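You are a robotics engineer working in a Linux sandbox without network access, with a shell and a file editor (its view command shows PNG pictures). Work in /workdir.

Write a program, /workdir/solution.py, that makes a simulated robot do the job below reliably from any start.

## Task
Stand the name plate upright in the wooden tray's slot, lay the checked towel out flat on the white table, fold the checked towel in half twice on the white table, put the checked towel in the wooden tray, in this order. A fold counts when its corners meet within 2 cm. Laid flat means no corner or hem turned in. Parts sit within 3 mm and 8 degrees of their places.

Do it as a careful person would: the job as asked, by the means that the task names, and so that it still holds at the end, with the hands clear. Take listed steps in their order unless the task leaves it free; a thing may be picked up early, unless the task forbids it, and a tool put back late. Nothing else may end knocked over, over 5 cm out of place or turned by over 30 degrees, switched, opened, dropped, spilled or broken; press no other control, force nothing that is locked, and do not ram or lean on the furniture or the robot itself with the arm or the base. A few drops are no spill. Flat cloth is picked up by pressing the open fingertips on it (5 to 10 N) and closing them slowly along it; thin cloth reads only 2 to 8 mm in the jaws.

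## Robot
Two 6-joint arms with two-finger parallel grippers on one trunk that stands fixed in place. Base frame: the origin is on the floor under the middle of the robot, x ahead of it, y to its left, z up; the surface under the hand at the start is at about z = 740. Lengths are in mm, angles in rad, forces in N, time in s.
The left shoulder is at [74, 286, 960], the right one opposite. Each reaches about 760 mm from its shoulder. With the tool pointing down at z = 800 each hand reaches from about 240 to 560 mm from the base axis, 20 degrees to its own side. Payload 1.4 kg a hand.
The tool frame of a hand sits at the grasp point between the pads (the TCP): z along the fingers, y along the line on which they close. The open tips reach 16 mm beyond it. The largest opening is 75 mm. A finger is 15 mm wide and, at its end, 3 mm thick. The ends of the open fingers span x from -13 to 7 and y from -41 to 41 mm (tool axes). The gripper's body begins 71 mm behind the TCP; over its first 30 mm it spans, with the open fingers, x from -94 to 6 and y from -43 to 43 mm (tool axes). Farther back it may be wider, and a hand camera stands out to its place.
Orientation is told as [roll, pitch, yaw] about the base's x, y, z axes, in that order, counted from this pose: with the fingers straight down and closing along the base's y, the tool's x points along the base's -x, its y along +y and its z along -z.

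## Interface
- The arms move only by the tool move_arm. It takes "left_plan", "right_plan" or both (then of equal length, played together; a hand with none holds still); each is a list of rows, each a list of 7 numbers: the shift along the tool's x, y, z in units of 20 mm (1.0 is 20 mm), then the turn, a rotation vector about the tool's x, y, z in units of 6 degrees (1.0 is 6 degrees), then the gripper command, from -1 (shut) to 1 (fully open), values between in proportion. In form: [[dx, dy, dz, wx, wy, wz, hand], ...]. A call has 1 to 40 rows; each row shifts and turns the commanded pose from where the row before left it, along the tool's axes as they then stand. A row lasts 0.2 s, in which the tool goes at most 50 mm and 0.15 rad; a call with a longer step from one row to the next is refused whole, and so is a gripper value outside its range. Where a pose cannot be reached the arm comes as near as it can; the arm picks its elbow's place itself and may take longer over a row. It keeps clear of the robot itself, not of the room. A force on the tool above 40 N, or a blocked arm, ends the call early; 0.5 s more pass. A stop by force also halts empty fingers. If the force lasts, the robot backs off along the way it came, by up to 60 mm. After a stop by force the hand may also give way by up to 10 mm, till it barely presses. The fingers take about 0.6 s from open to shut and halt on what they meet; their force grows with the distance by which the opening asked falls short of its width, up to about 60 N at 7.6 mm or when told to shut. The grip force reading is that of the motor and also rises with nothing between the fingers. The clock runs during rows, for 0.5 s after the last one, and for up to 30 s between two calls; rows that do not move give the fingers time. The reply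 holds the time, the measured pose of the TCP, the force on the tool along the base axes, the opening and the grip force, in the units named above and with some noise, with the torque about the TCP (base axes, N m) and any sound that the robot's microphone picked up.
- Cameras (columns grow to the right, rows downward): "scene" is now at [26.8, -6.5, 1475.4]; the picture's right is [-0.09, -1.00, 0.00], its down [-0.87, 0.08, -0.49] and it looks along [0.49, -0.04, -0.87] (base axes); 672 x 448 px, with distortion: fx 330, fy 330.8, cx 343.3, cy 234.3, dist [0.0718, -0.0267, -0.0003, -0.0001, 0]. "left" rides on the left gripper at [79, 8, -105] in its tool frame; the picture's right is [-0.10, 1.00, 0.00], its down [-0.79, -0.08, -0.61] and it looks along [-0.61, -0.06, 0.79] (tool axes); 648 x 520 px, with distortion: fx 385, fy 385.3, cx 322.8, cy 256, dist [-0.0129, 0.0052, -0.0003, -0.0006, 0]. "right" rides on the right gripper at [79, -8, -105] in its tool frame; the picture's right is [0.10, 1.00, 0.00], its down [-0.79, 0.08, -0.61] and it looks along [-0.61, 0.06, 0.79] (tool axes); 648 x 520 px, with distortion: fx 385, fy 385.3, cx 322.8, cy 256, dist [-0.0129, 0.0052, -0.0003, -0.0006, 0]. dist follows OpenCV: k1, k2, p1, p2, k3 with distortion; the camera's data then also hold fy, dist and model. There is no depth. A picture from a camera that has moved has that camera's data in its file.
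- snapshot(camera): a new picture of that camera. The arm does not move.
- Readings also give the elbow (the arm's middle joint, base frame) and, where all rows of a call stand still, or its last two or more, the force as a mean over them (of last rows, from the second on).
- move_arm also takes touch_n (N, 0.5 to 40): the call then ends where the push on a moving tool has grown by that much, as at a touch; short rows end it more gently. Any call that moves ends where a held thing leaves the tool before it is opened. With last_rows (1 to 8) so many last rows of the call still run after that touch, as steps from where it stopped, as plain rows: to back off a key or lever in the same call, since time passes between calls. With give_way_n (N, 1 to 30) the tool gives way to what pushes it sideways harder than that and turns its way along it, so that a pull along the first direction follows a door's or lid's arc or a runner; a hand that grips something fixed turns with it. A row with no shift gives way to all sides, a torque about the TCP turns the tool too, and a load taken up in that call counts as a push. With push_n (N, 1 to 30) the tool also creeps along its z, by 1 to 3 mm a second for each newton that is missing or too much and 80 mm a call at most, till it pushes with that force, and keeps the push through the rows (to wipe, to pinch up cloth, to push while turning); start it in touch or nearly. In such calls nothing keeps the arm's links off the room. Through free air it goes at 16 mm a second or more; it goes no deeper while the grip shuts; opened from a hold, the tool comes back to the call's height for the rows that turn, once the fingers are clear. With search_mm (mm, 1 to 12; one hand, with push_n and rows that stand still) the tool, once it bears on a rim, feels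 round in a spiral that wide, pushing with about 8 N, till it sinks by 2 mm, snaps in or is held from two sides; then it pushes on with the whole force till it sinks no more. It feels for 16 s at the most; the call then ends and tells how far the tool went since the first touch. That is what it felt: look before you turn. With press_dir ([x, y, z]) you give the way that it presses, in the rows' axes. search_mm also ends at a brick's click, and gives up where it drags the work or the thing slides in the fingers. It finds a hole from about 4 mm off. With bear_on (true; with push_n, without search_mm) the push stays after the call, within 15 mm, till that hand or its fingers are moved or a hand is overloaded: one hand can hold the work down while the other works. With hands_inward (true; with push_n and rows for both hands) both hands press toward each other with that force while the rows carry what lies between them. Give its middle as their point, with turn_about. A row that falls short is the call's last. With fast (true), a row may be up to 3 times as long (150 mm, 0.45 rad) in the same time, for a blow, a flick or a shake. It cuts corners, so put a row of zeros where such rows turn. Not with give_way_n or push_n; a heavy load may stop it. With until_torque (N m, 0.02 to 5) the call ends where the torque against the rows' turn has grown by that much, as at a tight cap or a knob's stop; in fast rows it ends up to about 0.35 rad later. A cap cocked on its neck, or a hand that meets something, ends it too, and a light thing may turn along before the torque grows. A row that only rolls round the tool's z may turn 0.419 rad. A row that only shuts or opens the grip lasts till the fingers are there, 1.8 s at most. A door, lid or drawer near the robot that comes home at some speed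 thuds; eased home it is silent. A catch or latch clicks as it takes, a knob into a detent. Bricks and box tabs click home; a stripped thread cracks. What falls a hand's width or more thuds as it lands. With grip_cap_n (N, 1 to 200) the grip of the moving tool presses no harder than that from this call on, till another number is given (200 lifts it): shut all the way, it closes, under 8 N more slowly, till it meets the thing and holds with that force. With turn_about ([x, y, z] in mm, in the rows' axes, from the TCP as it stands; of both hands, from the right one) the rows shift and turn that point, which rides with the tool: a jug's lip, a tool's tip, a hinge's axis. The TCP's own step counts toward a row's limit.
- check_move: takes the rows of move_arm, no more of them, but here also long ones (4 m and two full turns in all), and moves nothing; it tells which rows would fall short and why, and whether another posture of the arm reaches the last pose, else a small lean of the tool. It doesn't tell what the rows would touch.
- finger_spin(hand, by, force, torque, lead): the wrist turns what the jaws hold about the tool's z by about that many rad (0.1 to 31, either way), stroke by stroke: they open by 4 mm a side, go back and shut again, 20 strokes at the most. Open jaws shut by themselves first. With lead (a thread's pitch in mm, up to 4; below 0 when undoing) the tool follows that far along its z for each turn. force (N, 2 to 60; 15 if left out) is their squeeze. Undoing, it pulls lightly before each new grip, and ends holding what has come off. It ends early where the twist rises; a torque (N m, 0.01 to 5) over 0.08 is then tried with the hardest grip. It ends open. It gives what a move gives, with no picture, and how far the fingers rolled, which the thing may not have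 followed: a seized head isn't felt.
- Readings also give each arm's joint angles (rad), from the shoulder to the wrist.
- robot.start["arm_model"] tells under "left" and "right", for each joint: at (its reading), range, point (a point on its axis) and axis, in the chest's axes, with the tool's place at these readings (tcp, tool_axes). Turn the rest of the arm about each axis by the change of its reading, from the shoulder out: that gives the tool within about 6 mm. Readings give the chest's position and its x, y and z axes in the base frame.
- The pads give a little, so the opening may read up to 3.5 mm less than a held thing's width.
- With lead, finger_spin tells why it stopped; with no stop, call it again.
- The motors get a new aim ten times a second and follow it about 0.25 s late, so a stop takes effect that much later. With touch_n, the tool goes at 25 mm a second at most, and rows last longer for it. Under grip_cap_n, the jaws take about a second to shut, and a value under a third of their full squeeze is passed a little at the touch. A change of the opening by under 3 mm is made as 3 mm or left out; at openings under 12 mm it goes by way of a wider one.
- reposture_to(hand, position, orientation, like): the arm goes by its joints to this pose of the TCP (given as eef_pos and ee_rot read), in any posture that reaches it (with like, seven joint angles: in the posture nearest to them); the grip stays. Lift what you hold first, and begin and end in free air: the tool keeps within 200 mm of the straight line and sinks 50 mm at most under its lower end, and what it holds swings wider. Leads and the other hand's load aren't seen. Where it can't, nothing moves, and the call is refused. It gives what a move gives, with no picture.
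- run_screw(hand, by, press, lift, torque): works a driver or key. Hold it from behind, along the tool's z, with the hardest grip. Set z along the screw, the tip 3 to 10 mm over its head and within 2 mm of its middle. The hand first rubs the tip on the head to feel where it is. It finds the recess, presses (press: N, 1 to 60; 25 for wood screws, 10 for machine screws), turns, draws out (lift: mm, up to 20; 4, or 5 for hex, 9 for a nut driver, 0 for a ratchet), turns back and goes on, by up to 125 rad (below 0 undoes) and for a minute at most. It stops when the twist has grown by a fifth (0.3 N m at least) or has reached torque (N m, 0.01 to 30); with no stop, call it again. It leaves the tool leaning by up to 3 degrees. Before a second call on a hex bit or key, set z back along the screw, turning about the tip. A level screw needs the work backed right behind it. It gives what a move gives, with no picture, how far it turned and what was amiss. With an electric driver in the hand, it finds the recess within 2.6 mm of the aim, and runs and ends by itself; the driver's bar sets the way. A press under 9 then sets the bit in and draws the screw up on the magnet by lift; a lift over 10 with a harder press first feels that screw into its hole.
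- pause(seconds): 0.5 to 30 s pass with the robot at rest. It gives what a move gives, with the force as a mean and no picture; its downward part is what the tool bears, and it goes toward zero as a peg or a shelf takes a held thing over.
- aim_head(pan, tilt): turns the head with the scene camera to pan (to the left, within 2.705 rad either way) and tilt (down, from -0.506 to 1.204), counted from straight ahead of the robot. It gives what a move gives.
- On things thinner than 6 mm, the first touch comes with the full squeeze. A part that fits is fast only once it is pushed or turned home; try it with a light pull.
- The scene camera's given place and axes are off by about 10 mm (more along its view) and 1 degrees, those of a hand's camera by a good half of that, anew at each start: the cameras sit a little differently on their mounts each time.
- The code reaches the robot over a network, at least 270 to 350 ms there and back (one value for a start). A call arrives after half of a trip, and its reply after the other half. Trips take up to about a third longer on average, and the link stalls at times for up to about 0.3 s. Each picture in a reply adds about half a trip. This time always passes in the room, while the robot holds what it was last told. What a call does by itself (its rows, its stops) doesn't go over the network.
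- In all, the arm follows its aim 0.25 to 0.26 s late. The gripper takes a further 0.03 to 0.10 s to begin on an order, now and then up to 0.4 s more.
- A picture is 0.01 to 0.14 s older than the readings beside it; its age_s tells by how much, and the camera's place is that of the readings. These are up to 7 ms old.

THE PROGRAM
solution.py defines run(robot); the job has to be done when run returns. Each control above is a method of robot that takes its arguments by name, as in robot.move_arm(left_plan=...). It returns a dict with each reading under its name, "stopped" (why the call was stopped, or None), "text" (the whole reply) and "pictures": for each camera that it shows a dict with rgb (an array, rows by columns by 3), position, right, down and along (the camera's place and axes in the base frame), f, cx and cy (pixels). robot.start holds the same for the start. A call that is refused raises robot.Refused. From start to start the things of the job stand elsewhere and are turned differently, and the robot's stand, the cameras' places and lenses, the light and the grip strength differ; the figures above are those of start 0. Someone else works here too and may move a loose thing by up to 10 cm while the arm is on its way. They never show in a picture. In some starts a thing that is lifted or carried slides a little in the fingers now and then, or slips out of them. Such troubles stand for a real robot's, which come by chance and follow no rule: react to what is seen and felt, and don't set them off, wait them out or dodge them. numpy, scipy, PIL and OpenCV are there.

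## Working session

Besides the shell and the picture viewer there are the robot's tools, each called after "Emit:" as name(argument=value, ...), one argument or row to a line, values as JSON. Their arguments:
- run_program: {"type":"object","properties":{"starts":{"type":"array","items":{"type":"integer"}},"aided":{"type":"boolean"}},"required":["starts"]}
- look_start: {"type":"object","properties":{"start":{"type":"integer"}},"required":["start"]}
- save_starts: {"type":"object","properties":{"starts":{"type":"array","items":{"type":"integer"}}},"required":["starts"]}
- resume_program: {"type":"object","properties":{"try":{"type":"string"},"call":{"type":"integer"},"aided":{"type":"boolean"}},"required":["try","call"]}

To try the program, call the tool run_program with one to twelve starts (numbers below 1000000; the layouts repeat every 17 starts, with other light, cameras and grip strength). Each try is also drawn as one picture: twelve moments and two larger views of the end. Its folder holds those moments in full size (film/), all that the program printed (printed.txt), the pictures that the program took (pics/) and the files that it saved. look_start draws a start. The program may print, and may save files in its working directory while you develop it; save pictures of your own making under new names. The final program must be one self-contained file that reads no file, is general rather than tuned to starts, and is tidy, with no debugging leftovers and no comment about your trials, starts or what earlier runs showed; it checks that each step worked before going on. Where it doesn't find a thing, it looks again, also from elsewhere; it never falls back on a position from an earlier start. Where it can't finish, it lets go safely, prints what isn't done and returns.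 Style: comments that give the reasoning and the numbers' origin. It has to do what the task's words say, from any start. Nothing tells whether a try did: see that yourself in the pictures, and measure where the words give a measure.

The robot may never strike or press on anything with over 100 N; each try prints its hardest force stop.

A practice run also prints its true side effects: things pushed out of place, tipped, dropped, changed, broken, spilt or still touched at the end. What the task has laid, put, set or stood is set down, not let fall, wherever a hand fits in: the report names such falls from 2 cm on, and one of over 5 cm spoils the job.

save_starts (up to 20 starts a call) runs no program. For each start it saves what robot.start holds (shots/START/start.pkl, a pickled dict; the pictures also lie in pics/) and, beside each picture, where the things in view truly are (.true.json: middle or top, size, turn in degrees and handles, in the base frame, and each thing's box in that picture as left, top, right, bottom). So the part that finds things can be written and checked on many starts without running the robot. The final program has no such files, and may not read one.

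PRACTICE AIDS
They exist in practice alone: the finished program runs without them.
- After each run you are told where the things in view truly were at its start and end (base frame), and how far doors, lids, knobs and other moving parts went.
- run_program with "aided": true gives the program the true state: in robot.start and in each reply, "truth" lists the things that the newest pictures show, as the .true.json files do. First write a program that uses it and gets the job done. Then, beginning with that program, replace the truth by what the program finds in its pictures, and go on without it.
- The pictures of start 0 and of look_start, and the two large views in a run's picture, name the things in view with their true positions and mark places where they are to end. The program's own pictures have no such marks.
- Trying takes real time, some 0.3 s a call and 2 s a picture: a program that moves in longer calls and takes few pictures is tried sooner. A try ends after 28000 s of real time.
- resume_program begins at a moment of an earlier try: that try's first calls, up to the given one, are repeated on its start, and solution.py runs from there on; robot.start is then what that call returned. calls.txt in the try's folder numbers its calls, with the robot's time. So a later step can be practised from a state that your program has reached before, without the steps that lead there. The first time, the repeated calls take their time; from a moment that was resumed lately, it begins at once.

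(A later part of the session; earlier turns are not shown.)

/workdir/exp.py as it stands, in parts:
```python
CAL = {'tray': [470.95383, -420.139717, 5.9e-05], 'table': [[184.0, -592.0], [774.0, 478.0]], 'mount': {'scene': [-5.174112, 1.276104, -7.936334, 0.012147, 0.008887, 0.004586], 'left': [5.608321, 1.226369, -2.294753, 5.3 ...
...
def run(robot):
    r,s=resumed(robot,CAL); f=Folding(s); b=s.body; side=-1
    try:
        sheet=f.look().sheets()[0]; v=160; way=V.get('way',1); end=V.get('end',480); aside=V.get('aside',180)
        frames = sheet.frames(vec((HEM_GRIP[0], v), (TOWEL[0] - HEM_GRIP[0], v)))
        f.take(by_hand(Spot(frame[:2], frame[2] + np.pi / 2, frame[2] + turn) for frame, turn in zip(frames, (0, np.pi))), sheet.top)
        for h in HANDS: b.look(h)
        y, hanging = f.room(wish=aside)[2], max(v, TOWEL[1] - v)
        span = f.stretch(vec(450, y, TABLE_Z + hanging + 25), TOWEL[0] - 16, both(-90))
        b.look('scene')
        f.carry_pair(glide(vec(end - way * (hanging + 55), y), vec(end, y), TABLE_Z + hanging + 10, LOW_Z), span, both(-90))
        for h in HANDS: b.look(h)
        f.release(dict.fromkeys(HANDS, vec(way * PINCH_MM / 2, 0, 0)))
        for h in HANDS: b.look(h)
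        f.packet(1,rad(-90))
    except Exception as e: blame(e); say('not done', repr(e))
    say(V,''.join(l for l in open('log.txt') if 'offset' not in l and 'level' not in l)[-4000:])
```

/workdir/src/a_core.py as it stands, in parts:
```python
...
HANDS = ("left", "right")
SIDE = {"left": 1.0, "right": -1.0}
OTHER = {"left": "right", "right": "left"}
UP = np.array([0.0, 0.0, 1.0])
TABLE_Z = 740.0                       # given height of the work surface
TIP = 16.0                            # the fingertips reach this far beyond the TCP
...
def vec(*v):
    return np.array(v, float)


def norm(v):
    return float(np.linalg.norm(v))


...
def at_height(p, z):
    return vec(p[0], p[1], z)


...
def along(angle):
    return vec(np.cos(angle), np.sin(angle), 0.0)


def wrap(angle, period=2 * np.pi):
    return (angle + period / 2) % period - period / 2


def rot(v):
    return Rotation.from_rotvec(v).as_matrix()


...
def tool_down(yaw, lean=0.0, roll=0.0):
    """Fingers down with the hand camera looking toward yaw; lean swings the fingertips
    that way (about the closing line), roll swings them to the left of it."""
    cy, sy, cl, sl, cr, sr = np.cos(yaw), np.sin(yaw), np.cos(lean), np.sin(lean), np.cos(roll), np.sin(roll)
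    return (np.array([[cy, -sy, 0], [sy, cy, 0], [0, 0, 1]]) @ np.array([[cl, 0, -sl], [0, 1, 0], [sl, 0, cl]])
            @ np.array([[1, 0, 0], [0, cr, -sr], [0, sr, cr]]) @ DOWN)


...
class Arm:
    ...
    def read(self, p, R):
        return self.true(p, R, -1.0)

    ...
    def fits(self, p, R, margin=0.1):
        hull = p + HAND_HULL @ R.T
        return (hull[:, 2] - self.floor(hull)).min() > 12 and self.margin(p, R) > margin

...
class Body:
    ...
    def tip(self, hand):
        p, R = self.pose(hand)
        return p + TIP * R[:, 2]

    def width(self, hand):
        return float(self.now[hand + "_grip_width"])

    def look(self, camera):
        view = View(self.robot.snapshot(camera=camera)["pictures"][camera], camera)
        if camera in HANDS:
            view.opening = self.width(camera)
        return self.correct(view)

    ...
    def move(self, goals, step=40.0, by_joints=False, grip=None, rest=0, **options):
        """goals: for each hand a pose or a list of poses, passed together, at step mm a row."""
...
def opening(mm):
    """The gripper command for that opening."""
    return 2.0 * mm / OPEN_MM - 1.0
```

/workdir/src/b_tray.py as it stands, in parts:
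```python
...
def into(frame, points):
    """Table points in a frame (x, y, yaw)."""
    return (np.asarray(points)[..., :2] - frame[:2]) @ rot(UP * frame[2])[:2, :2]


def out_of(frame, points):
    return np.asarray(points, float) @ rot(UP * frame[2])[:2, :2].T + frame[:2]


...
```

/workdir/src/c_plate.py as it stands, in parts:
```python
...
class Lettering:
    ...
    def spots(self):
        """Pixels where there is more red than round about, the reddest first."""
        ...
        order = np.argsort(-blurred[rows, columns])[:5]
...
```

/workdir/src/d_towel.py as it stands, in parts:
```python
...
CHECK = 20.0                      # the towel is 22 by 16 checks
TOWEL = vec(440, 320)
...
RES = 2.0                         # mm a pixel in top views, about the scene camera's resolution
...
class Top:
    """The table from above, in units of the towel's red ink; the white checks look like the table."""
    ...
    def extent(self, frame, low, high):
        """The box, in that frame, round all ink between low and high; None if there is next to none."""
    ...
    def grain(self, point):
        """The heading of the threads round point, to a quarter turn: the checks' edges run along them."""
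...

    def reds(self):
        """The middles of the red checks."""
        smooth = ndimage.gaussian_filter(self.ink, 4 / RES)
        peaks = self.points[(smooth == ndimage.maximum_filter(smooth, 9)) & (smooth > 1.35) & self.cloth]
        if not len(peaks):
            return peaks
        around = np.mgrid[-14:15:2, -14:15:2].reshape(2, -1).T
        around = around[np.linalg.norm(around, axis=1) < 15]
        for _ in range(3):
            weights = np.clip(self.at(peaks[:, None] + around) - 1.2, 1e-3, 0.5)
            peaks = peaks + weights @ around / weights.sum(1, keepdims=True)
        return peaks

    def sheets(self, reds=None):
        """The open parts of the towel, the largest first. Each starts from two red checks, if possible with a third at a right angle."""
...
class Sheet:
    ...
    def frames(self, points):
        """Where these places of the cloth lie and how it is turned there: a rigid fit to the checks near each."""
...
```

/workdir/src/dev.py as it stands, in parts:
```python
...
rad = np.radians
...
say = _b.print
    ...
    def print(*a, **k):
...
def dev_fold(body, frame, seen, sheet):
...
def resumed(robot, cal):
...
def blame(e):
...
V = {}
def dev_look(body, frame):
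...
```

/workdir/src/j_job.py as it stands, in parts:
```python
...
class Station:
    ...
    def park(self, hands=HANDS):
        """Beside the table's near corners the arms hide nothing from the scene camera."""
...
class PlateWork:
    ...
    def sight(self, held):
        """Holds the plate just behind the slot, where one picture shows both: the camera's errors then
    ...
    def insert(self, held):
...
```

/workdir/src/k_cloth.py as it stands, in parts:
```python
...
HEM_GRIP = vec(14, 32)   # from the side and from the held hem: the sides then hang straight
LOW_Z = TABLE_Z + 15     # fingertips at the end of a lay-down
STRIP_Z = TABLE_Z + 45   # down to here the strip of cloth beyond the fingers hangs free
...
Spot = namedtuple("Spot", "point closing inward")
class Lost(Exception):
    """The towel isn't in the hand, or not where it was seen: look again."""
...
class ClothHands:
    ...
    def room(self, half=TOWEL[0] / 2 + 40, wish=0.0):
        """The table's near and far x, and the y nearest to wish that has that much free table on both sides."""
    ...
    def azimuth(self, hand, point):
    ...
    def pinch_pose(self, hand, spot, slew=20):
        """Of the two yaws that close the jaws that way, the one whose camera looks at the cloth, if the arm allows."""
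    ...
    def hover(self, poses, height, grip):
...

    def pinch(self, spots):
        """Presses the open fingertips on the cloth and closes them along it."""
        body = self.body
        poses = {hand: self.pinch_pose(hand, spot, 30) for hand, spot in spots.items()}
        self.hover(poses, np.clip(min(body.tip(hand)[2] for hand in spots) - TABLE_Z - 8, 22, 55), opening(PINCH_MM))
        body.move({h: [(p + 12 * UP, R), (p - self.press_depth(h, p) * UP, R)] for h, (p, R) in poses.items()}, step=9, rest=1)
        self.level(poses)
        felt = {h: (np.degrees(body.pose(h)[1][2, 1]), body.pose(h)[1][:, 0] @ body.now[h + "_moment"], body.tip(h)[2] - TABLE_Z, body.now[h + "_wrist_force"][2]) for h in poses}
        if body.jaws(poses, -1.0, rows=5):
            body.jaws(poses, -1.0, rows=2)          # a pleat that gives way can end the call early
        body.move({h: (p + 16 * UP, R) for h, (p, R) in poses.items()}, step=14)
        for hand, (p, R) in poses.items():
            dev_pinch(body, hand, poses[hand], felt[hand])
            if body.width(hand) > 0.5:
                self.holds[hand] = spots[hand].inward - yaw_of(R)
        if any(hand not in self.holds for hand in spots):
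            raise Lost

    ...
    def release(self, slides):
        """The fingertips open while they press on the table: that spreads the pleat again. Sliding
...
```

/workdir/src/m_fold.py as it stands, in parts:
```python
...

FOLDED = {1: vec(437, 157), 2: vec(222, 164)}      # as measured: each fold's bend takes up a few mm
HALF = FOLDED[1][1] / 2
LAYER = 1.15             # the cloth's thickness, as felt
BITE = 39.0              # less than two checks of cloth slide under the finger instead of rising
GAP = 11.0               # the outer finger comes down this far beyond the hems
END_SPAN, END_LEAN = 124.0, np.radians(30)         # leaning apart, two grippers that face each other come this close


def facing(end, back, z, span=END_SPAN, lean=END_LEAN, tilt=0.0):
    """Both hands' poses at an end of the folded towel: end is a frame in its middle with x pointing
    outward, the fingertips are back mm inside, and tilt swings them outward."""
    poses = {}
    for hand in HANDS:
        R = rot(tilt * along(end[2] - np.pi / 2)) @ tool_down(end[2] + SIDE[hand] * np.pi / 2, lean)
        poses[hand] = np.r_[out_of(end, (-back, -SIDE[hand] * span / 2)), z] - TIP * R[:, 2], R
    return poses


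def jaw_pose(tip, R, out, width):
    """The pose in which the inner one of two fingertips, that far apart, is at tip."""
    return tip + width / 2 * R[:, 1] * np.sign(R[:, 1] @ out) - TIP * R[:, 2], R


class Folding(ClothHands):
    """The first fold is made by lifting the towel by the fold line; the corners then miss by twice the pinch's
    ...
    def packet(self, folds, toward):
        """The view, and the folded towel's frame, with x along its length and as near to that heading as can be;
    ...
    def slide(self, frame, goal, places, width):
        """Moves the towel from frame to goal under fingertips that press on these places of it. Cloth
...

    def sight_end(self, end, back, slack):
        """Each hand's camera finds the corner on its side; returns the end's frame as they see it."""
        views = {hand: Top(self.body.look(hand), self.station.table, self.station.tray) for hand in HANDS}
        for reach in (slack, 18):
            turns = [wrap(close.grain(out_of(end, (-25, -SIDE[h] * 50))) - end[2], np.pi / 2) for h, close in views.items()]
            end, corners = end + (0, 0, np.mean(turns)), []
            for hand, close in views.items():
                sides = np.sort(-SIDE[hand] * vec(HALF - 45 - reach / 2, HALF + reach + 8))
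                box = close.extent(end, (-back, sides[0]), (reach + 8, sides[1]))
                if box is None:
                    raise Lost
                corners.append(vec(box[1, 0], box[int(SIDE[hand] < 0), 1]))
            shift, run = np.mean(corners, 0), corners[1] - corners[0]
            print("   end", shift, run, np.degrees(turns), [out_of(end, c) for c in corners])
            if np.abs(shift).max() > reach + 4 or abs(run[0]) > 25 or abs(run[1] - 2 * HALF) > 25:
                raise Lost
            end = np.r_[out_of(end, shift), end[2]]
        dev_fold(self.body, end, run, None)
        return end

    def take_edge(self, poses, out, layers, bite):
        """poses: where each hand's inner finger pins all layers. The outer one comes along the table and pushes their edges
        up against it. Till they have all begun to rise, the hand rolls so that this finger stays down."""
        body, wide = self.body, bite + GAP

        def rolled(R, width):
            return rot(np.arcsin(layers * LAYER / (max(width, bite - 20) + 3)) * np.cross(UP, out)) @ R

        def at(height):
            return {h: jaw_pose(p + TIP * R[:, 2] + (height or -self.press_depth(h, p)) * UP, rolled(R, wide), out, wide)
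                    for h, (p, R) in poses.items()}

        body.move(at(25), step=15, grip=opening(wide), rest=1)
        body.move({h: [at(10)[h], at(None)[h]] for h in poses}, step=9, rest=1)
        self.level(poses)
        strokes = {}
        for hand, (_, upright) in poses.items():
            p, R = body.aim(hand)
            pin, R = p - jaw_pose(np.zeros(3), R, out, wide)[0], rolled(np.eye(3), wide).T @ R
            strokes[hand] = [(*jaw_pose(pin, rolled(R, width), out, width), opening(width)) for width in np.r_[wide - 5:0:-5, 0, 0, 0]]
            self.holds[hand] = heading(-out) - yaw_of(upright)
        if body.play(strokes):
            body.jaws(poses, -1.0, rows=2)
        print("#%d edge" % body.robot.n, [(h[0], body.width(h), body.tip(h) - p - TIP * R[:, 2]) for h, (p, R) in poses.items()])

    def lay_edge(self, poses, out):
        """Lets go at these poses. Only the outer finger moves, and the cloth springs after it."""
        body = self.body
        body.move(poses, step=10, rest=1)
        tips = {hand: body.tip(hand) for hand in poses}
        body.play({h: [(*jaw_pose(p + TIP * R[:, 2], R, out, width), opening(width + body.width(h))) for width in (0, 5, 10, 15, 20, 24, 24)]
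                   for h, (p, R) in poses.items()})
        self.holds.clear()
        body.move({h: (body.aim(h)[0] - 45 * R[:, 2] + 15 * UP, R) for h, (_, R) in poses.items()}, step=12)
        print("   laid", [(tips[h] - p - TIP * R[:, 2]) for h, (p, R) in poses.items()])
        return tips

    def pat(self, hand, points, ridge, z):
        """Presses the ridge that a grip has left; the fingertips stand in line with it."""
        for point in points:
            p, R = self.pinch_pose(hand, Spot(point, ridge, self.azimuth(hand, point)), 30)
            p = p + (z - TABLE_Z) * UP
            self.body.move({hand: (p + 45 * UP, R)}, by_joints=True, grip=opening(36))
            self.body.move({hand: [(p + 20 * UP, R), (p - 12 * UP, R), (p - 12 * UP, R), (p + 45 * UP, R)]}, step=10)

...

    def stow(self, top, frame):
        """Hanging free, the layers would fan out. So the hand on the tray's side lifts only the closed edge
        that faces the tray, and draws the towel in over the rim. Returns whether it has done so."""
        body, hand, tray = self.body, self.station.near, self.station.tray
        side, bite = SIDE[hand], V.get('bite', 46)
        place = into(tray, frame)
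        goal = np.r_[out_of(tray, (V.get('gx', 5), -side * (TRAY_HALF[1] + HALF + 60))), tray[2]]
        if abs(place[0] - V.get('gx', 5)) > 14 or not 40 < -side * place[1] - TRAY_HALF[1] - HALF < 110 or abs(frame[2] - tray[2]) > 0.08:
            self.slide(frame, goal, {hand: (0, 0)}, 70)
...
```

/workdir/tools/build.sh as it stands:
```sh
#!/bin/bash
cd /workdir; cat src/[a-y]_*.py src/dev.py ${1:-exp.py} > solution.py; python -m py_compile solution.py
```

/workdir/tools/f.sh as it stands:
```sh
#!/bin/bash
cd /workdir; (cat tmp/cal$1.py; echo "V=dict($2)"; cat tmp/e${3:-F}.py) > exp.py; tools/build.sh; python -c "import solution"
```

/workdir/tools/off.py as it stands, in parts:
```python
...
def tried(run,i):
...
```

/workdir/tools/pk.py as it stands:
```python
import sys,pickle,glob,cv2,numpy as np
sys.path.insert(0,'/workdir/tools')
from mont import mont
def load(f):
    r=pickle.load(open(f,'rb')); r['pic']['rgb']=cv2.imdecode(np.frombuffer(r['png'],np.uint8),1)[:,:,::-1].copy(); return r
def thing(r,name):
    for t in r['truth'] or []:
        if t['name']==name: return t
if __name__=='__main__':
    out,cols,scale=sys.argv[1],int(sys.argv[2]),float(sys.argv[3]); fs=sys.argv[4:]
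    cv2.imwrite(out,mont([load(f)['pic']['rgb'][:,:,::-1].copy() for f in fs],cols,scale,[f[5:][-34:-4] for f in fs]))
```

View /workdir/tmp/a.png

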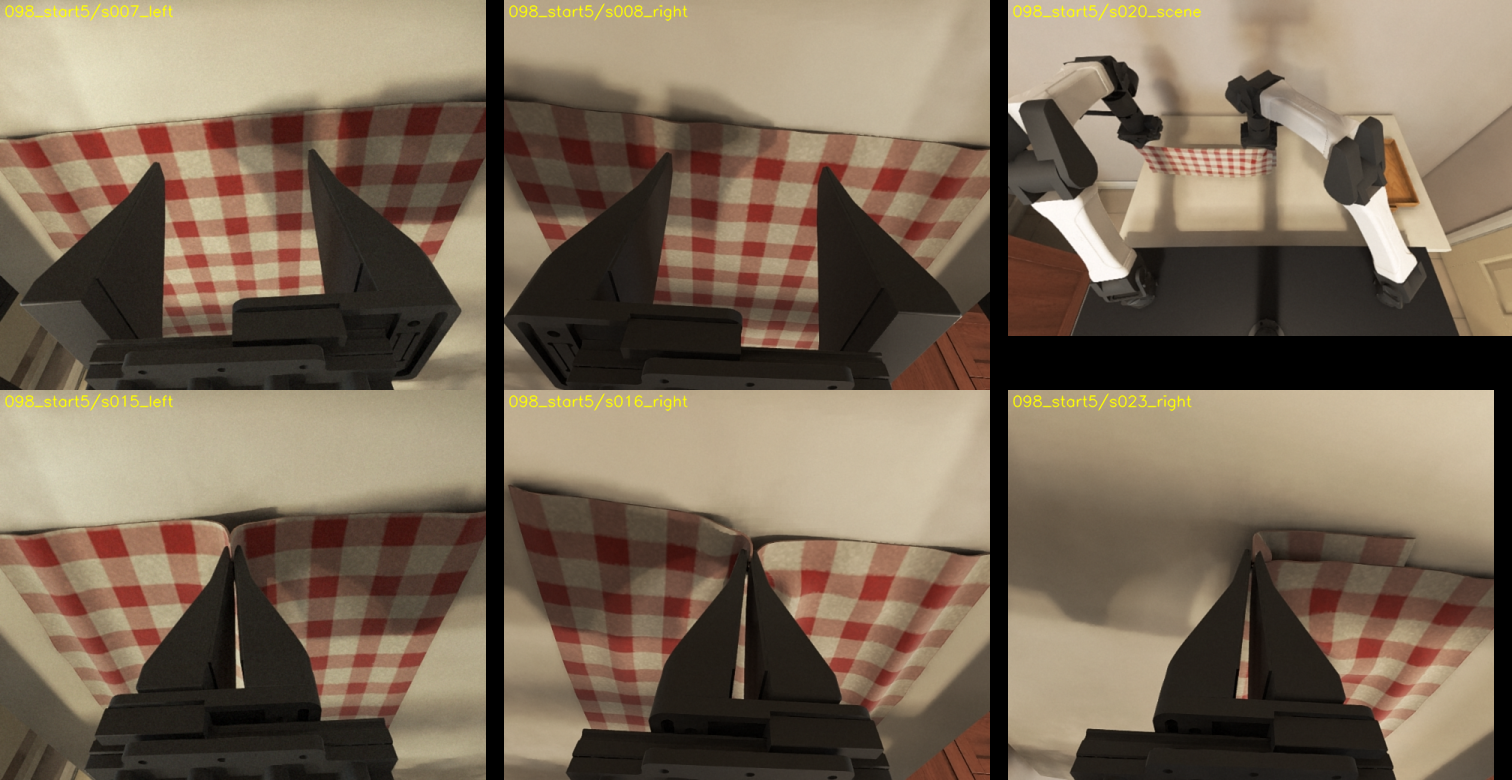

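```bash
cd /workdir; cp -r src old/src_098; python - <<'E'
s=open('src/m_fold.py').read()
a=s.index('FOLDED = '); b=s.index('def jaw_pose')
s=s[:a]+'''FOLDED = {1: vec(437, 157), 2: vec(222, 164)}      # as measured: each fold's bend takes up a few mm
HALF = FOLDED[1][1] / 2
LAYER = 1.15             # the cloth's thickness, as felt
BITE = 39.0              # less than two checks of cloth slide under the finger instead of rising
GAP = 11.0               # the outer finger comes down this far beyond the hems

# The layers that a fold takes, the length that it halves, the width of the end it is held by, how far
# the hands lean apart there, and how far beyond the lower end they go before they turn back.
Fold = namedtuple("Fold", "layers length width lean beyond")
FOLDS = Fold(1, 318, 437, 0.0, 222), Fold(2, 437, 157, np.radians(30), 305)


def facing(tips, out, z, lean, tilt=0.0):
    """Both hands' poses at an end of the towel that points along the heading out; tilt swings the fingertips that way."""
    axes = {hand: rot(tilt * along(out - np.pi / 2)) @ tool_down(out + SIDE[hand] * np.pi / 2, lean) for hand in HANDS}
    return {hand: (at_height(tip, z) - TIP * R[:, 2], R) for tip, (hand, R) in zip(tips, axes.items())}


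def across(end, width, back=0.0):
    """The left and the right hand's point of an end, which is a frame in its middle with x pointing outward."""
    return out_of(end, [(-back, -SIDE[hand] * width / 2) for hand in HANDS])


'''+s[b:]
a=s.index('    def sight_end'); b=s.index('    def take_edge')
s=s[:a]+'''    def sight(self, end, width, back, slack):
        """Each hand's camera finds the corner on its side. Returns the end's frame and these corners."""
        views = {hand: Top(self.body.look(hand), self.station.table, self.station.tray) for hand in HANDS}
        for reach in (slack, 18):
            turns = [wrap(close.grain(point) - end[2], np.pi / 2) for point, close in zip(across(end, width - 57, 25), views.values())]
            end, corners = end + (0, 0, np.mean(turns)), []
            for hand, close in views.items():
                sides = np.sort(-SIDE[hand] * vec(width / 2 - 45 - reach / 2, width / 2 + reach + 8))
                box = close.extent(end, (-back, sides[0]), (reach + 8, sides[1]))
                if box is None:
                    raise Lost
                corners.append(vec(box[1, 0], box[int(SIDE[hand] < 0), 1]))
            shift, run, corners = np.mean(corners, 0), corners[1] - corners[0], out_of(end, corners)
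            print("   end", shift, run, np.degrees(turns), *corners)
            if np.abs(shift).max() > reach + 4 or abs(run[0]) > 25 or abs(run[1] - width) > 25:
                raise Lost
            end = np.r_[corners.mean(0), end[2] - np.arctan2(run[0], run[1]) * (width > 300)]
        dev_fold(self.body, end, run, None)
        return end, corners

'''+s[b:]
a=s.index('    def pat('); b=s.index('    def stow')
s=s[:a]+'''    def pat(self, points, ridge, z):
        """Presses the ridges that the grips have left, with the fingertips in line with them."""
        poses = {hand: self.pinch_pose(hand, Spot(point, ridge, self.azimuth(hand, point)), 30) for hand, point in points.items()}
        ways = {h: [(p + (z - TABLE_Z + height) * UP, R) for height in (45, 20, -12, -12, 45)] for h, (p, R) in poses.items()}
        self.body.move({hand: way[0] for hand, way in ways.items()}, by_joints=True, grip=opening(V.get('pw', 20)))
        self.body.move({hand: way[1:] for hand, way in ways.items()}, step=10)

    def carry_end(self, fold, way, step):
        """way: the fingertips' places, the end's heading and its height. The hands gain reach by swinging away from the robot."""
        body, goals = self.body, []
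        for tips, out, z in way:
            options = (facing(tips, out, z, fold.lean, -tilt) for tilt in np.radians(np.arange(0, 70, 5)))
            goals.append(next((poses for poses in options if all(body.arm[h].fits(*poses[h]) for h in HANDS)), None))
        if None in goals or body.move({h: [poses[h] for poses in goals] for h in HANDS}, step=step):
            raise Lost("carry_end %s" % (None in goals))
        if min(body.width(hand) for hand in HANDS) < 2 * fold.layers - 1.4:       # one doubled layer reads 2 mm, two read over 3
            raise Lost("thin %s" % [body.width(hand) for hand in HANDS])

    def turn_end(self, frame):
        """Brings an end of the towel, once folded, to where both hands reach it. Returns its frame if it is there already."""
        side = SIDE[self.station.near]
        end = np.r_[out_of(frame, (FOLDED[1][0] / 2, 0)), frame[2]]
        goal = vec(max(self.room()[0] + 105, 325), side * 10, side * np.radians(145))
        if abs(wrap(end[2] - goal[2])) < 0.25 and norm(end[:2] - goal[:2]) < 45:
            return end
        self.slide(end, goal, {self.station.near: (-55, 0), OTHER[self.station.near]: (-265, 0)}, 0)

    def fold(self, fold, end, y):
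        """Both hands hang the towel by one end and lay it down in a U along the line at y, so that the held end
        lands the way it lay. Each hand then takes the place on the lower corner that it has on its own."""
        body, near = self.body, self.room()[0]
        self.hover(facing(across(end, max(fold.width - 20, 195), 15), end[2], TABLE_Z + 60, 0.57 * fold.lean), 0, 1.0)
        end, corners = self.sight(end, fold.width, 70, 30)
        out, stack = along(end[2]), TABLE_Z + fold.layers * LAYER + 6 * np.sin(fold.lean)      # a leaning fingertip touches with its edge
        pins = corners + across(end, -2 * V.get('inset', 16), BITE) - end[:2]
        self.take_edge(facing(pins, end[2], stack, fold.lean), out, fold.layers, BITE)
        tips = np.array([body.tip(hand)[:2] for hand in HANDS])
        grips, span = into(end, tips) - into(end, corners), norm(tips[0] - tips[1]) - V.get('ease', 2)
        print("   grips", *grips, span)
        self.carry_end(fold, [(tips, end[2], stack + 20), (tips - 20 * out[:2], end[2], stack + 70)], 12)
        square, hanging = end[2] + wrap(np.pi - end[2]), fold.length - BITE
        start, top, high = max(near + 15, 250), TABLE_Z + hanging + 25, TABLE_Z + hanging - fold.length / 2 - 8

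        def at(x, z):
            return across(vec(x, y, square), span), square, z

        self.carry_end(fold, [at(430, TABLE_Z + hanging * 0.53), at(410, top), at(start, top)], 20)
        # The hands outrun what they pay out, so the lower half is dragged straight.
        far = start + fold.beyond + V.get('drag', 50)
        self.carry_end(fold, [at(start + s * (far - start), top - 15 - (top - 15 - high) * s ** 1.5) for s in np.linspace(0, 1, 10)], 15)
        dev_look(body, vec(0, 0, 0))

        def arc(goal, out, angles):
            return [(goal + (at(far, 0)[0] - goal) * (1 - np.sin(a)), out, stack + 7 + (high - stack - 7) * np.cos(a) ** 1.3) for a in np.radians(angles)]

        end = vec(far - fold.beyond, y, square)
        self.carry_end(fold, arc(across(end, span, BITE), square, (13, 26, 39, 50)), 15)
        end, corners = self.sight(end, fold.width, 60, 40)
        goal = out_of(end, into(end, corners) + grips + (V.get('spring', 7), V.get('bias', 0)))
        self.carry_end(fold, arc(goal, end[2], (62, 74)), 15)
        self.lay_edge(facing(goal, end[2], stack + 7, fold.lean, np.radians(35)), along(end[2]))
        for h in HANDS: body.look(h)
        dev_fold(body, end, vec(0, 0), None)
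        ridges = dict(zip(HANDS, goal + V.get('ridge', 8) * along(end[2])[:2]))
        if fold.lean:
            self.station.park([self.station.near])
        for points in [{OTHER[self.station.near]: point} for point in ridges.values()] if fold.lean else [ridges]:
            self.pat(points, end[2] + np.pi / 2, TABLE_Z + 2 * fold.layers * LAYER)
        for h in points: body.look(h)
        dev_fold(body, end, vec(0, 0), None)

'''+s[b:]
open('src/m_fold.py','w').write(s)
E
cat > tmp/eF.py <<'E'
def run(robot):
    r,s=resumed(robot,CAL); f=Folding(s); b=s.body; side=-1; a,z=V.get('a',0),V.get('z',3)
    try:
        if a==0:
            sheet=f.look().sheets()[0]
            ends=[sheet.frames(vec(220,v))+(0,0,t) for v,t in ((0,-np.pi/2),(320,np.pi/2))]
            f.fold(FOLDS[0], min(ends,key=lambda e:e[0]), f.room(wish=-side*180)[2])
        toward=side*rad(V.get('toward',100))
        if z==0: f.packet(1,toward)
        if a<=1<=z:
            for _ in range(3):
                top,frame=f.packet(1,toward); toward=side*rad(140)
                end=f.turn_end(frame)
                if end is not None:
                    f.fold(FOLDS[1],end,0); break
        if z>=2:
            for _ in range(4):
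                top,frame=f.packet(2,0.0)
                if z==2 or f.stow(top,frame): break
    except Exception as e: blame(e); say('not done', repr(e))
    say(V,''.join(l for l in open('log.txt') if 'offset' not in l and 'level' not in l)[-4500:])
E
tools/f.sh 57_5 "z=0"
```

```text
(no output)
```

Emit:
resume_program(
  try="057_start5",
  call=123,
  aided=true,
)

```text
start 5: the program ran to its end; ended at 340 s after 29 calls; force stops 0; side effects: none; picture: runs/099_start5/film.png
truly, at the start (base frame, mm): name plate middle [238.0, -357.0, 768.0], turned -58.0 degrees; checked towel middle [447.0, 238.0, 759.0], its own corners [[408.0, 245.0, 741.0], [339.0, 164.0, 770.0], [445.0, 144.0, 741.0], [608.0, 287.0, 741.0]], 30% lying open; white table top [480.0, -55.0, 740.0], turned -90.0 degrees; linen tray top [470.0, -420.0, 746.0], turned -90.0 degrees; wooden tray middle [461.0, -420.0, 755.0], turned -90.0 degrees
truly, at the end (base frame, mm): name plate middle [238.0, -357.0, 768.0], turned -58.0 degrees; checked towel middle [374.0, 166.0, 742.0], its own corners [[299.0, -55.0, 741.0], [302.0, -42.0, 743.0], [297.0, 381.0, 743.0], [292.0, 380.0, 741.0]], 51% lying open; white table top [480.0, -55.0, 740.0], turned -90.0 degrees; linen tray top [470.0, -420.0, 746.0], turned -90.0 degrees; wooden tray middle [461.0, -420.0, 755.0], turned -90.0 degrees
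{'z': 0}    end [3.2 0.7] [  1.3 438.3] [0.3 1. ] [258.6 218.7] [ 261.3 -219.6]
   end [-0.  -0.2] [  0.2 438.2] [-0.4  0.4] [258.7 218.8] [ 261.2 -219.4]
#5 t288 FOLD [260.  -0.] -180.0 [  0. 438.] None true -310,217,0 3,216,0 0,-221,2 -313,-215,2 gaps [314, 314, 433, 438, 538, 535]
#10 edge [('l', 4.3, array([ 1.2, -0.3, -0.5])), ('r', 5.1, array([ 3.1, -0.6, -0.8]))]
   grips [-40.2  16.3] [-42.1 -15.4] 404.47298894392065
#14 t314 FOLD [0. 0.] 0.0 [0. 0.] None true 311,-47,2 517,-24,117 518,399,113 291,383,0 gaps [237, 254, 430, 423, 504, 480]
   end [-1.7 11.8] [ 10.4 432.9] [4.1 3.2] [293.9 384.7] [311.1 -48.1]
   end [ 0.  -0.3] [  6.4 433. ] [1.4 0.1] [294.3 384.9] [310.5 -47.8]
#17 t317 FOLD [302. 169.] -178.0 [  6. 433.] None true 0,216,0 -75,199,68 -87,-221,65 0,-214,0 gaps [103, 109, 431, 421, 451, 426]
   laid [array([ 2.5, -1.2,  3.6]), array([7.7, 2.1, 8.2])]
#23 t326 FOLD [302. 169.] -178.0 [0. 0.] None true 10,223,1 -4,210,2 -10,-212,5 2,-212,1 gaps [19, 13, 436, 423, 436, 423]
#27 t334 FOLD [302. 169.] -178.0 [0. 0.] None true 11,223,0 8,210,2 -2,-212,2 2,-211,0 gaps [13, 5, 435, 423, 436, 422]
#29 t339 FOLD [378. 169.] -89.0 [435. 171.] 44 true 222,-81,0 209,-78,2 -213,-77,2 -212,-82,0 gaps [13, 5, 435, 423, 436, 422]
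```

```bash
cd /workdir; ls runs/099_start5/*.pkl | xargs -n1 basename | tr '\n' ' '; python tools/pk.py tmp/a.png 3 0.75 runs/099_start5/s014_scene.pkl runs/099_start5/s016_left.pkl runs/099_start5/s017_right.pkl runs/099_start5/s029_scene.pkl runs/099_start5/s022_left.pkl runs/099_start5/s023_right.pkl runs/099_start5/s002_scene.pkl runs/099_start5/s026_left.pkl runs/099_start5/s027_right.pkl && echo ok
```

```text
cal.pkl s002_scene.pkl s004_left.pkl s005_right.pkl s014_scene.pkl s016_left.pkl s017_right.pkl s022_left.pkl s023_right.pkl s026_left.pkl s027_right.pkl s029_scene.pkl ok
```

View /workdir/tmp/a.png

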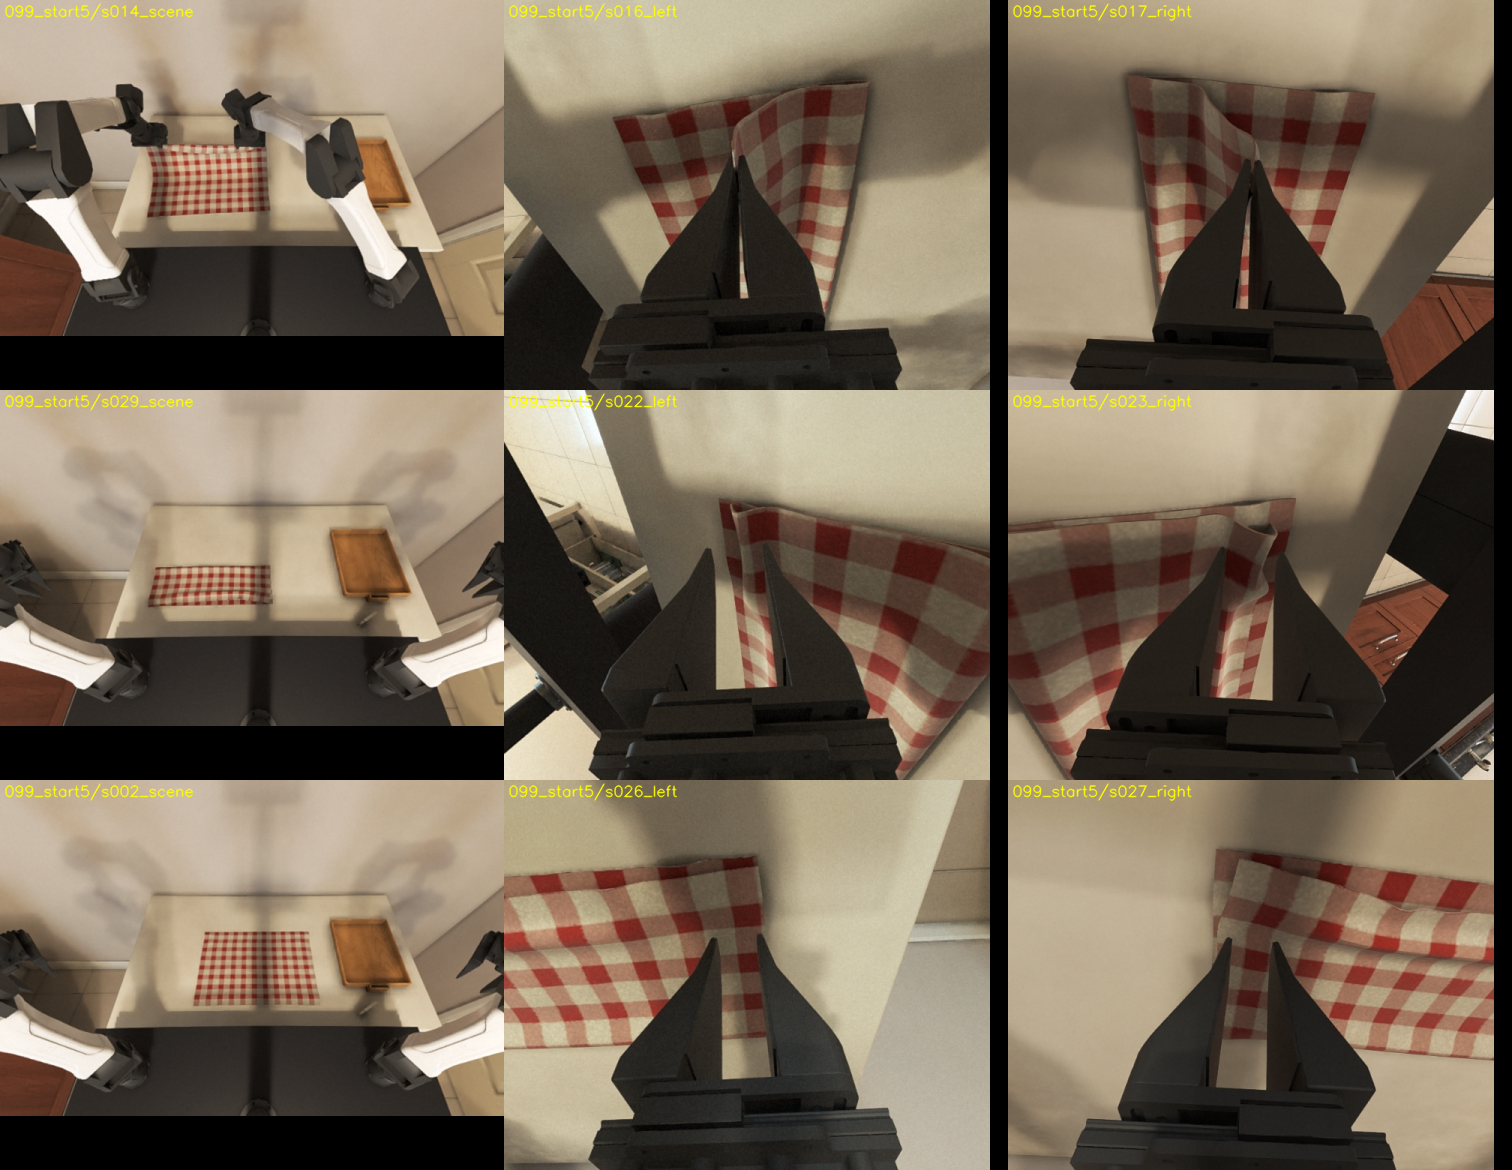

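```bash
cd /workdir; python - <<'E'
s=open('src/k_cloth.py').read()
s=s.replace('''        body = self.body
        poses = {hand: self.pinch_pose(hand, spot, 30) for hand, spot in spots.items()}
        self.hover(poses, np.clip(min(body.tip(hand)[2] for hand in spots)''','''        body = self.body
        poses = poses or {hand: self.pinch_pose(hand, spot, 30) for hand, spot in spots.items()}
        self.hover(poses, np.clip(min(body.tip(hand)[2] for hand in spots)''').replace('def pinch(self, spots):','def pinch(self, spots, poses=None):')
open('src/k_cloth.py','w').write(s)
s=open('src/m_fold.py').read()
a=s.index('    def fold(self'); b=s.index('    def stow')
s=s[:a]+'''    def find_end(self, fold, end):
        self.hover(facing(across(end, max(fold.width - 20, 195), 15), end[2], TABLE_Z + 60, 0.57 * fold.lean), 0, 1.0)
        return self.sight(end, fold.width, 70, 30)

    def lay_in_u(self, fold, end, corners, y, back, low):
        """Both hands hang the towel by the end they hold and lay it down in a U along the line at y, so that this end lands the
        way it lay. Each fingertip stops at the height low, back mm inside the lower corner and as far from the side as it is
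        on the held one. Returns the lower end's frame and the fingertips' places."""
        body, near = self.body, self.room()[0]
        tips = np.array([body.tip(hand)[:2] for hand in HANDS])
        grips, span = into(end, tips) - into(end, corners), norm(tips[0] - tips[1]) - V.get('ease', 2)
        print("   grips", *grips, span)
        self.carry_end(fold, [(tips, end[2], TABLE_Z + 25), (tips - 20 * along(end[2])[:2], end[2], TABLE_Z + 75)], 12)
        square, hanging = end[2] + wrap(np.pi - end[2]), fold.length - fold.grip
        start, top, high = max(near + 15, 265), TABLE_Z + hanging + 25, TABLE_Z + hanging - fold.length / 2 - 8

        def at(x, z):
            return across(vec(x, y, square), span), square, z

        self.carry_end(fold, [at(430, TABLE_Z + hanging * 0.53), at(410, top), at(start, top)], 20)
        # The hands outrun what they pay out, so the lower half is dragged straight.
        far = start + fold.beyond + V.get('drag', 50)
        self.carry_end(fold, [at(start + s * (far - start), top - 15 - (top - 15 - high) * s ** 1.5) for s in np.linspace(0, 1, 10)], 15)
        dev_look(body, vec(0, 0, 0))

        def arc(goal, out, angles):
            return [(goal + (at(far, 0)[0] - goal) * (1 - np.sin(a)), out, low + (high - low) * np.cos(a) ** 1.3) for a in np.radians(angles)]

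        end = vec(far - fold.beyond, y, square)
        self.carry_end(fold, arc(across(end, span, back), square, (13, 26, 39, 50)), 15)
        end, corners = self.sight(end, fold.width, 60, 40)
        goal = out_of(end, into(end, corners) + grips * (0, 1) + (-back, V.get('bias', 0)))
        self.carry_end(fold, arc(goal, end[2], (62, 74, 90)), 15)
        return end, goal

    def first_fold(self, sheet):
        """The near long hem goes onto the far one, off to the side, so that an end comes to lie before the robot."""
        fold, body = FOLDS[0], self.body
        ends = (sheet.frames(vec(TOWEL[0] / 2, v)) + (0, 0, turn) for v, turn in ((0, -np.pi / 2), (TOWEL[1], np.pi / 2)))
        end, corners = self.find_end(fold, min(ends, key=lambda frame: frame[0]))
        points = corners + across(end, -2 * HEM_GRIP[0], HEM_GRIP[1] + V.get('deeper', 3)) - end[:2]
        self.pinch({hand: Spot(point, end[2], end[2] + np.pi) for hand, point in zip(HANDS, points)}, facing(points, end[2], TABLE_Z, 0.0))
        end, goal = self.lay_in_u(fold, end, corners, self.room(wish=-SIDE[self.station.near] * 150)[2], V.get('back', 66), STRIP_Z)
        out = along(end[2])
        body.move(facing(goal, end[2], STRIP_Z, 0.0, np.radians(35)), step=20)
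        body.move(facing(goal + 13 * out[:2], end[2], LOW_Z, 0.0, np.radians(35)), step=20)
        for h in HANDS: body.look(h)
        dev_fold(body, end, vec(0, 0), None)
        self.release(dict.fromkeys(HANDS, V.get('slide', 26) * out))
        for h in HANDS: body.look(h)
        dev_fold(body, end, vec(0, 0), None)

    def second_fold(self, end):
        fold, body = FOLDS[1], self.body
        end, corners = self.find_end(fold, end)
        stack = TABLE_Z + 2 * LAYER + 3      # a leaning fingertip touches with its edge
        pins = corners + across(end, -2 * V.get('inset', 16), BITE) - end[:2]
        self.take_edge(facing(pins, end[2], stack, fold.lean), along(end[2]), 2, BITE)
        end, goal = self.lay_in_u(fold, end, corners, 0.0, V.get('back2', 32), stack + 12)
        self.lay_edge(facing(goal, end[2], stack + 7, fold.lean, np.radians(35)), along(end[2]))
        for h in HANDS: body.look(h)
        dev_fold(body, end, vec(0, 0), None)
        self.station.park([self.station.near])
        for point in goal + V.get('ridge', 6) * along(end[2])[:2]:
            self.pat({OTHER[self.station.near]: point}, end[2] + np.pi / 2, TABLE_Z + 4 * LAYER)
        body.look(OTHER[self.station.near])
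        dev_fold(body, end, vec(0, 0), None)

'''+s[b:]
s=s.replace('''"layers length width lean beyond")
FOLDS = Fold(1, 318, 437, 0.0, 222), Fold(2, 437, 157, np.radians(30), 305)''','''"layers length width grip lean beyond")
FOLDS = Fold(1, 318, 437, 53, 0.0, 210), Fold(2, 437, 157, BITE, np.radians(30), 305)''')
open('src/m_fold.py','w').write(s)
s=open('tmp/eF.py').read()
a=s.index("            sheet=f.look"); b=s.index("        toward=")
s=s[:a]+"            f.first_fold(f.look().sheets()[0])\n"+s[b:]
s=s.replace("f.fold(FOLDS[1],end,0)","f.second_fold(end)")
open('tmp/eF.py','w').write(s)
E
tools/f.sh 57_5 "z=0"
```

```text
(no output)
```

Emit:
resume_program(
  try="057_start5",
  call=123,
  aided=true,
)

```text
start 5: the program ran to its end; ended at 341 s after 33 calls; force stops 0; side effects: none; picture: runs/100_start5/film.png
truly, at the start (base frame, mm): name plate middle [238.0, -357.0, 768.0], turned -58.0 degrees; checked towel middle [447.0, 238.0, 759.0], its own corners [[408.0, 245.0, 741.0], [339.0, 164.0, 770.0], [445.0, 144.0, 741.0], [608.0, 287.0, 741.0]], 30% lying open; white table top [480.0, -55.0, 740.0], turned -90.0 degrees; linen tray top [470.0, -420.0, 746.0], turned -90.0 degrees; wooden tray middle [461.0, -420.0, 755.0], turned -90.0 degrees
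truly, at the end (base frame, mm): name plate middle [238.0, -357.0, 768.0], turned -58.0 degrees; checked towel middle [391.0, 149.0, 744.0], its own corners [[292.0, -61.0, 745.0], [321.0, -64.0, 744.0], [359.0, 366.0, 743.0], [318.0, 365.0, 741.0]], 51% lying open; white table top [480.0, -55.0, 740.0], turned -90.0 degrees; linen tray top [470.0, -420.0, 746.0], turned -90.0 degrees; wooden tray middle [461.0, -420.0, 755.0], turned -90.0 degrees
{'z': 0}    end [3.1 0.5] [ -0.4 438.2] [0.2 0.6] [258.8 218.9] [ 261.1 -219.3]
   end [-0.  -0.2] [ -1.9 438. ] [-0.6  0. ] [259. 219.] [ 261. -219.]
#5 t288 FOLD [260.  -0.] -180.0 [ -2. 438.] None true -311,217,0 2,216,0 0,-221,2 -313,-215,2 gaps [314, 314, 433, 438, 538, 535]
#12 l 294,205 y-89 w2.3 c2 d17 r-0.7 M-0.08 z1 F12
#12 r 295,-204 y90 w2.3 c1 d16 r1.2 M0.09 z1 F12
   grips [-36.2  16.6] [-39.2 -13.8] 405.6023705013085
#16 t316 FOLD [0. 0.] 0.0 [0. 0.] None true 315,-65,1 522,-64,82 518,371,84 315,366,0 gaps [222, 219, 431, 435, 488, 484]
   end [-0.9 -1.8] [  4.1 433.7] [ 1.  -0.3] [316.7 368.7] [315.1 -65. ]
   end [0.1 0.1] [  6.3 433.5] [1.4 0.3] [316.5 368.5] [315.2 -65.1]
#19 t319 FOLD [316. 152.] -180.0 [  6. 434.] None true 0,216,0 -98,220,53 -90,-216,59 0,-214,0 gaps [112, 108, 431, 437, 446, 449]
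#24 t324 FOLD [316. 152.] -180.0 [0. 0.] None true 0,216,0 -54,216,25 -45,-217,21 0,-214,0 gaps [60, 50, 431, 434, 437, 435]
#29 t332 FOLD [316. 152.] -180.0 [0. 0.] None true 23,212,4 -5,215,3 -42,-214,2 -1,-213,0 gaps [29, 41, 426, 431, 432, 429]
  settle l 11 3.1
  settle r 3 1.5
#33 t340 FOLD [390. 155.] -93.0 [441. 172.] 39 true 220,-88,4 221,-59,3 -209,-40,2 -206,-81,0 gaps [29, 41, 426, 431, 432, 429]
```

```bash
cd /workdir; python tools/pk.py tmp/a.png 3 0.7 runs/100_start5/s016_scene.pkl runs/100_start5/s023_left.pkl runs/100_start5/s024_right.pkl runs/100_start5/s033_scene.pkl runs/100_start5/s028_left.pkl runs/100_start5/s029_right.pkl && echo ok
```

```text
ok
```

View /workdir/tmp/a.png

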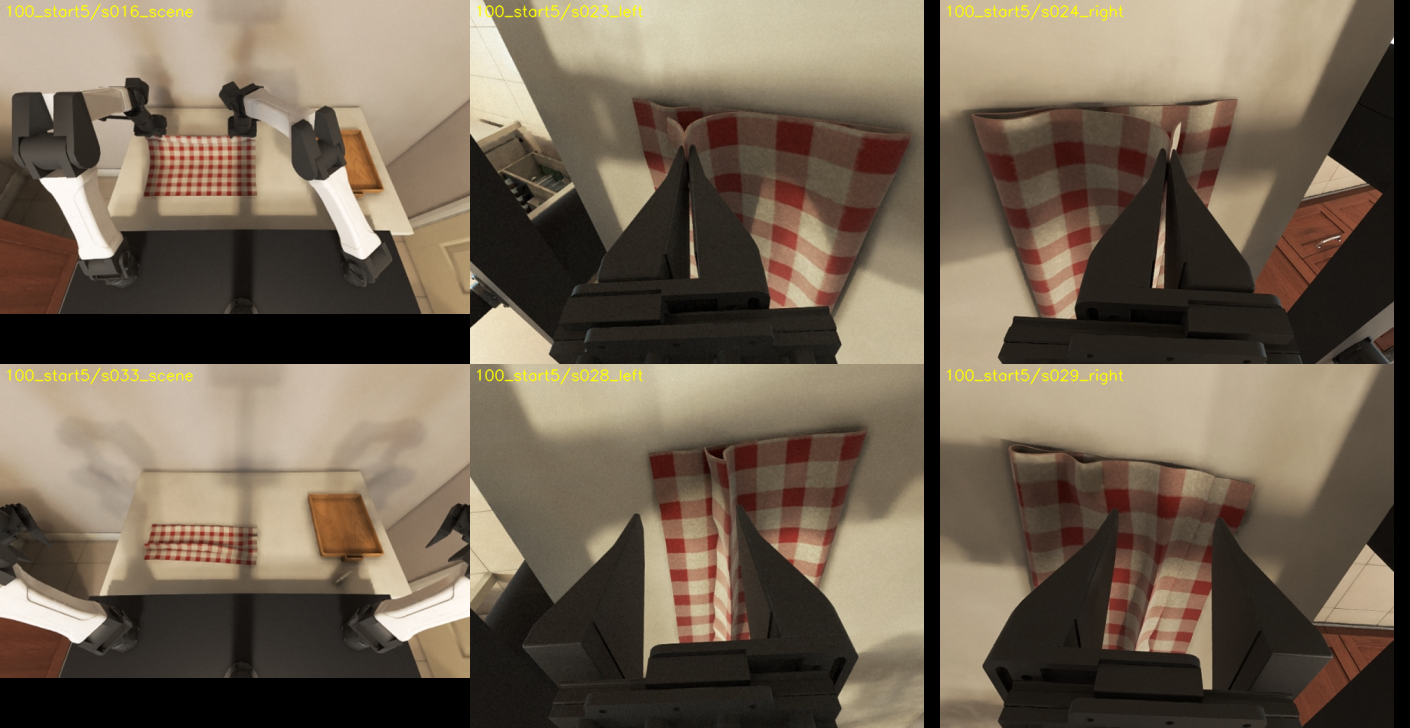

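```bash
cd /workdir; python - <<'E'
s=open('src/d_towel.py').read()
s=s.replace('''    def reds(self):
''','''    def stripe(self, frame, low, high):
        """Where along that frame's x, to a period, the middle of an inked stripe lies between low and high."""
        points = out_of(frame, np.mgrid[low[0]:high[0]:RES, low[1]:high[1]:RES].transpose(1, 2, 0))
        seen = self.at(points, self.seen) > 0.9
        ink = (self.at(points) - (self.at(points) * seen).sum(0) / np.maximum(seen.sum(0), 1)) * seen
        return np.angle((ink * np.exp(1j * np.pi * into(frame, points)[..., 0] / CHECK)).sum()) * CHECK / np.pi

    def reds(self):
''')
open('src/d_towel.py','w').write(s)
E
cat > tmp/q3.py <<'E'
import sys; sys.path.insert(0,'/workdir/tools')
from off import *
b,vs,t=tried('098',5)
for k,p in ((7,(417,204)),(8,(420,-203))):
    T=Top(vs[k],b.table,t); s=np.sign(p[1])
    f=vec(p[0],p[1],0); ys=sorted((0,-s*60))
    print(k,'pre',T.stripe(f,(-60,ys[0]),(60,ys[1])),T.stripe(f,(-40,ys[0]),(0,ys[1])),T.stripe(f,(0,ys[0]),(40,ys[1])),vs[k].tool[0])
for k in (15,16):
    v=vs[k]; T=Top(v,b.table,t); p=v.tool[0]+TIP*v.tool[1][:,2]; s=np.sign(p[1]); f=vec(p[0],p[1],0)
    for y in ((0,40),(20,80),(60,120)):
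        ys=sorted((-s*y[0],-s*y[1]))
        print(k,p,y,'%.1f %.1f'%(T.stripe(f,(-115,ys[0]),(-35,ys[1])),T.stripe(f,(35,ys[0]),(115,ys[1]))))
E
python tmp/q3.py
```

```text
7 pre -8.57519884880358 -8.659201599232789 -9.353498603444304 [416.8 207.3 790.2]
8 pre -10.10767280790414 -9.506144909747558 -9.850378709250345 [ 425.6 -207.2  790.5]
15 [421.4 203.8 756.1] (0, 40) 9.8 9.4
15 [421.4 203.8 756.1] (20, 80) 9.0 8.5
15 [421.4 203.8 756.1] (60, 120) 6.7 7.7
16 [ 425.2 -206.   756.2] (0, 40) -1.1 -5.4
16 [ 425.2 -206.   756.2] (20, 80) -1.7 -2.6
16 [ 425.2 -206.   756.2] (60, 120) -3.0 1.7
```

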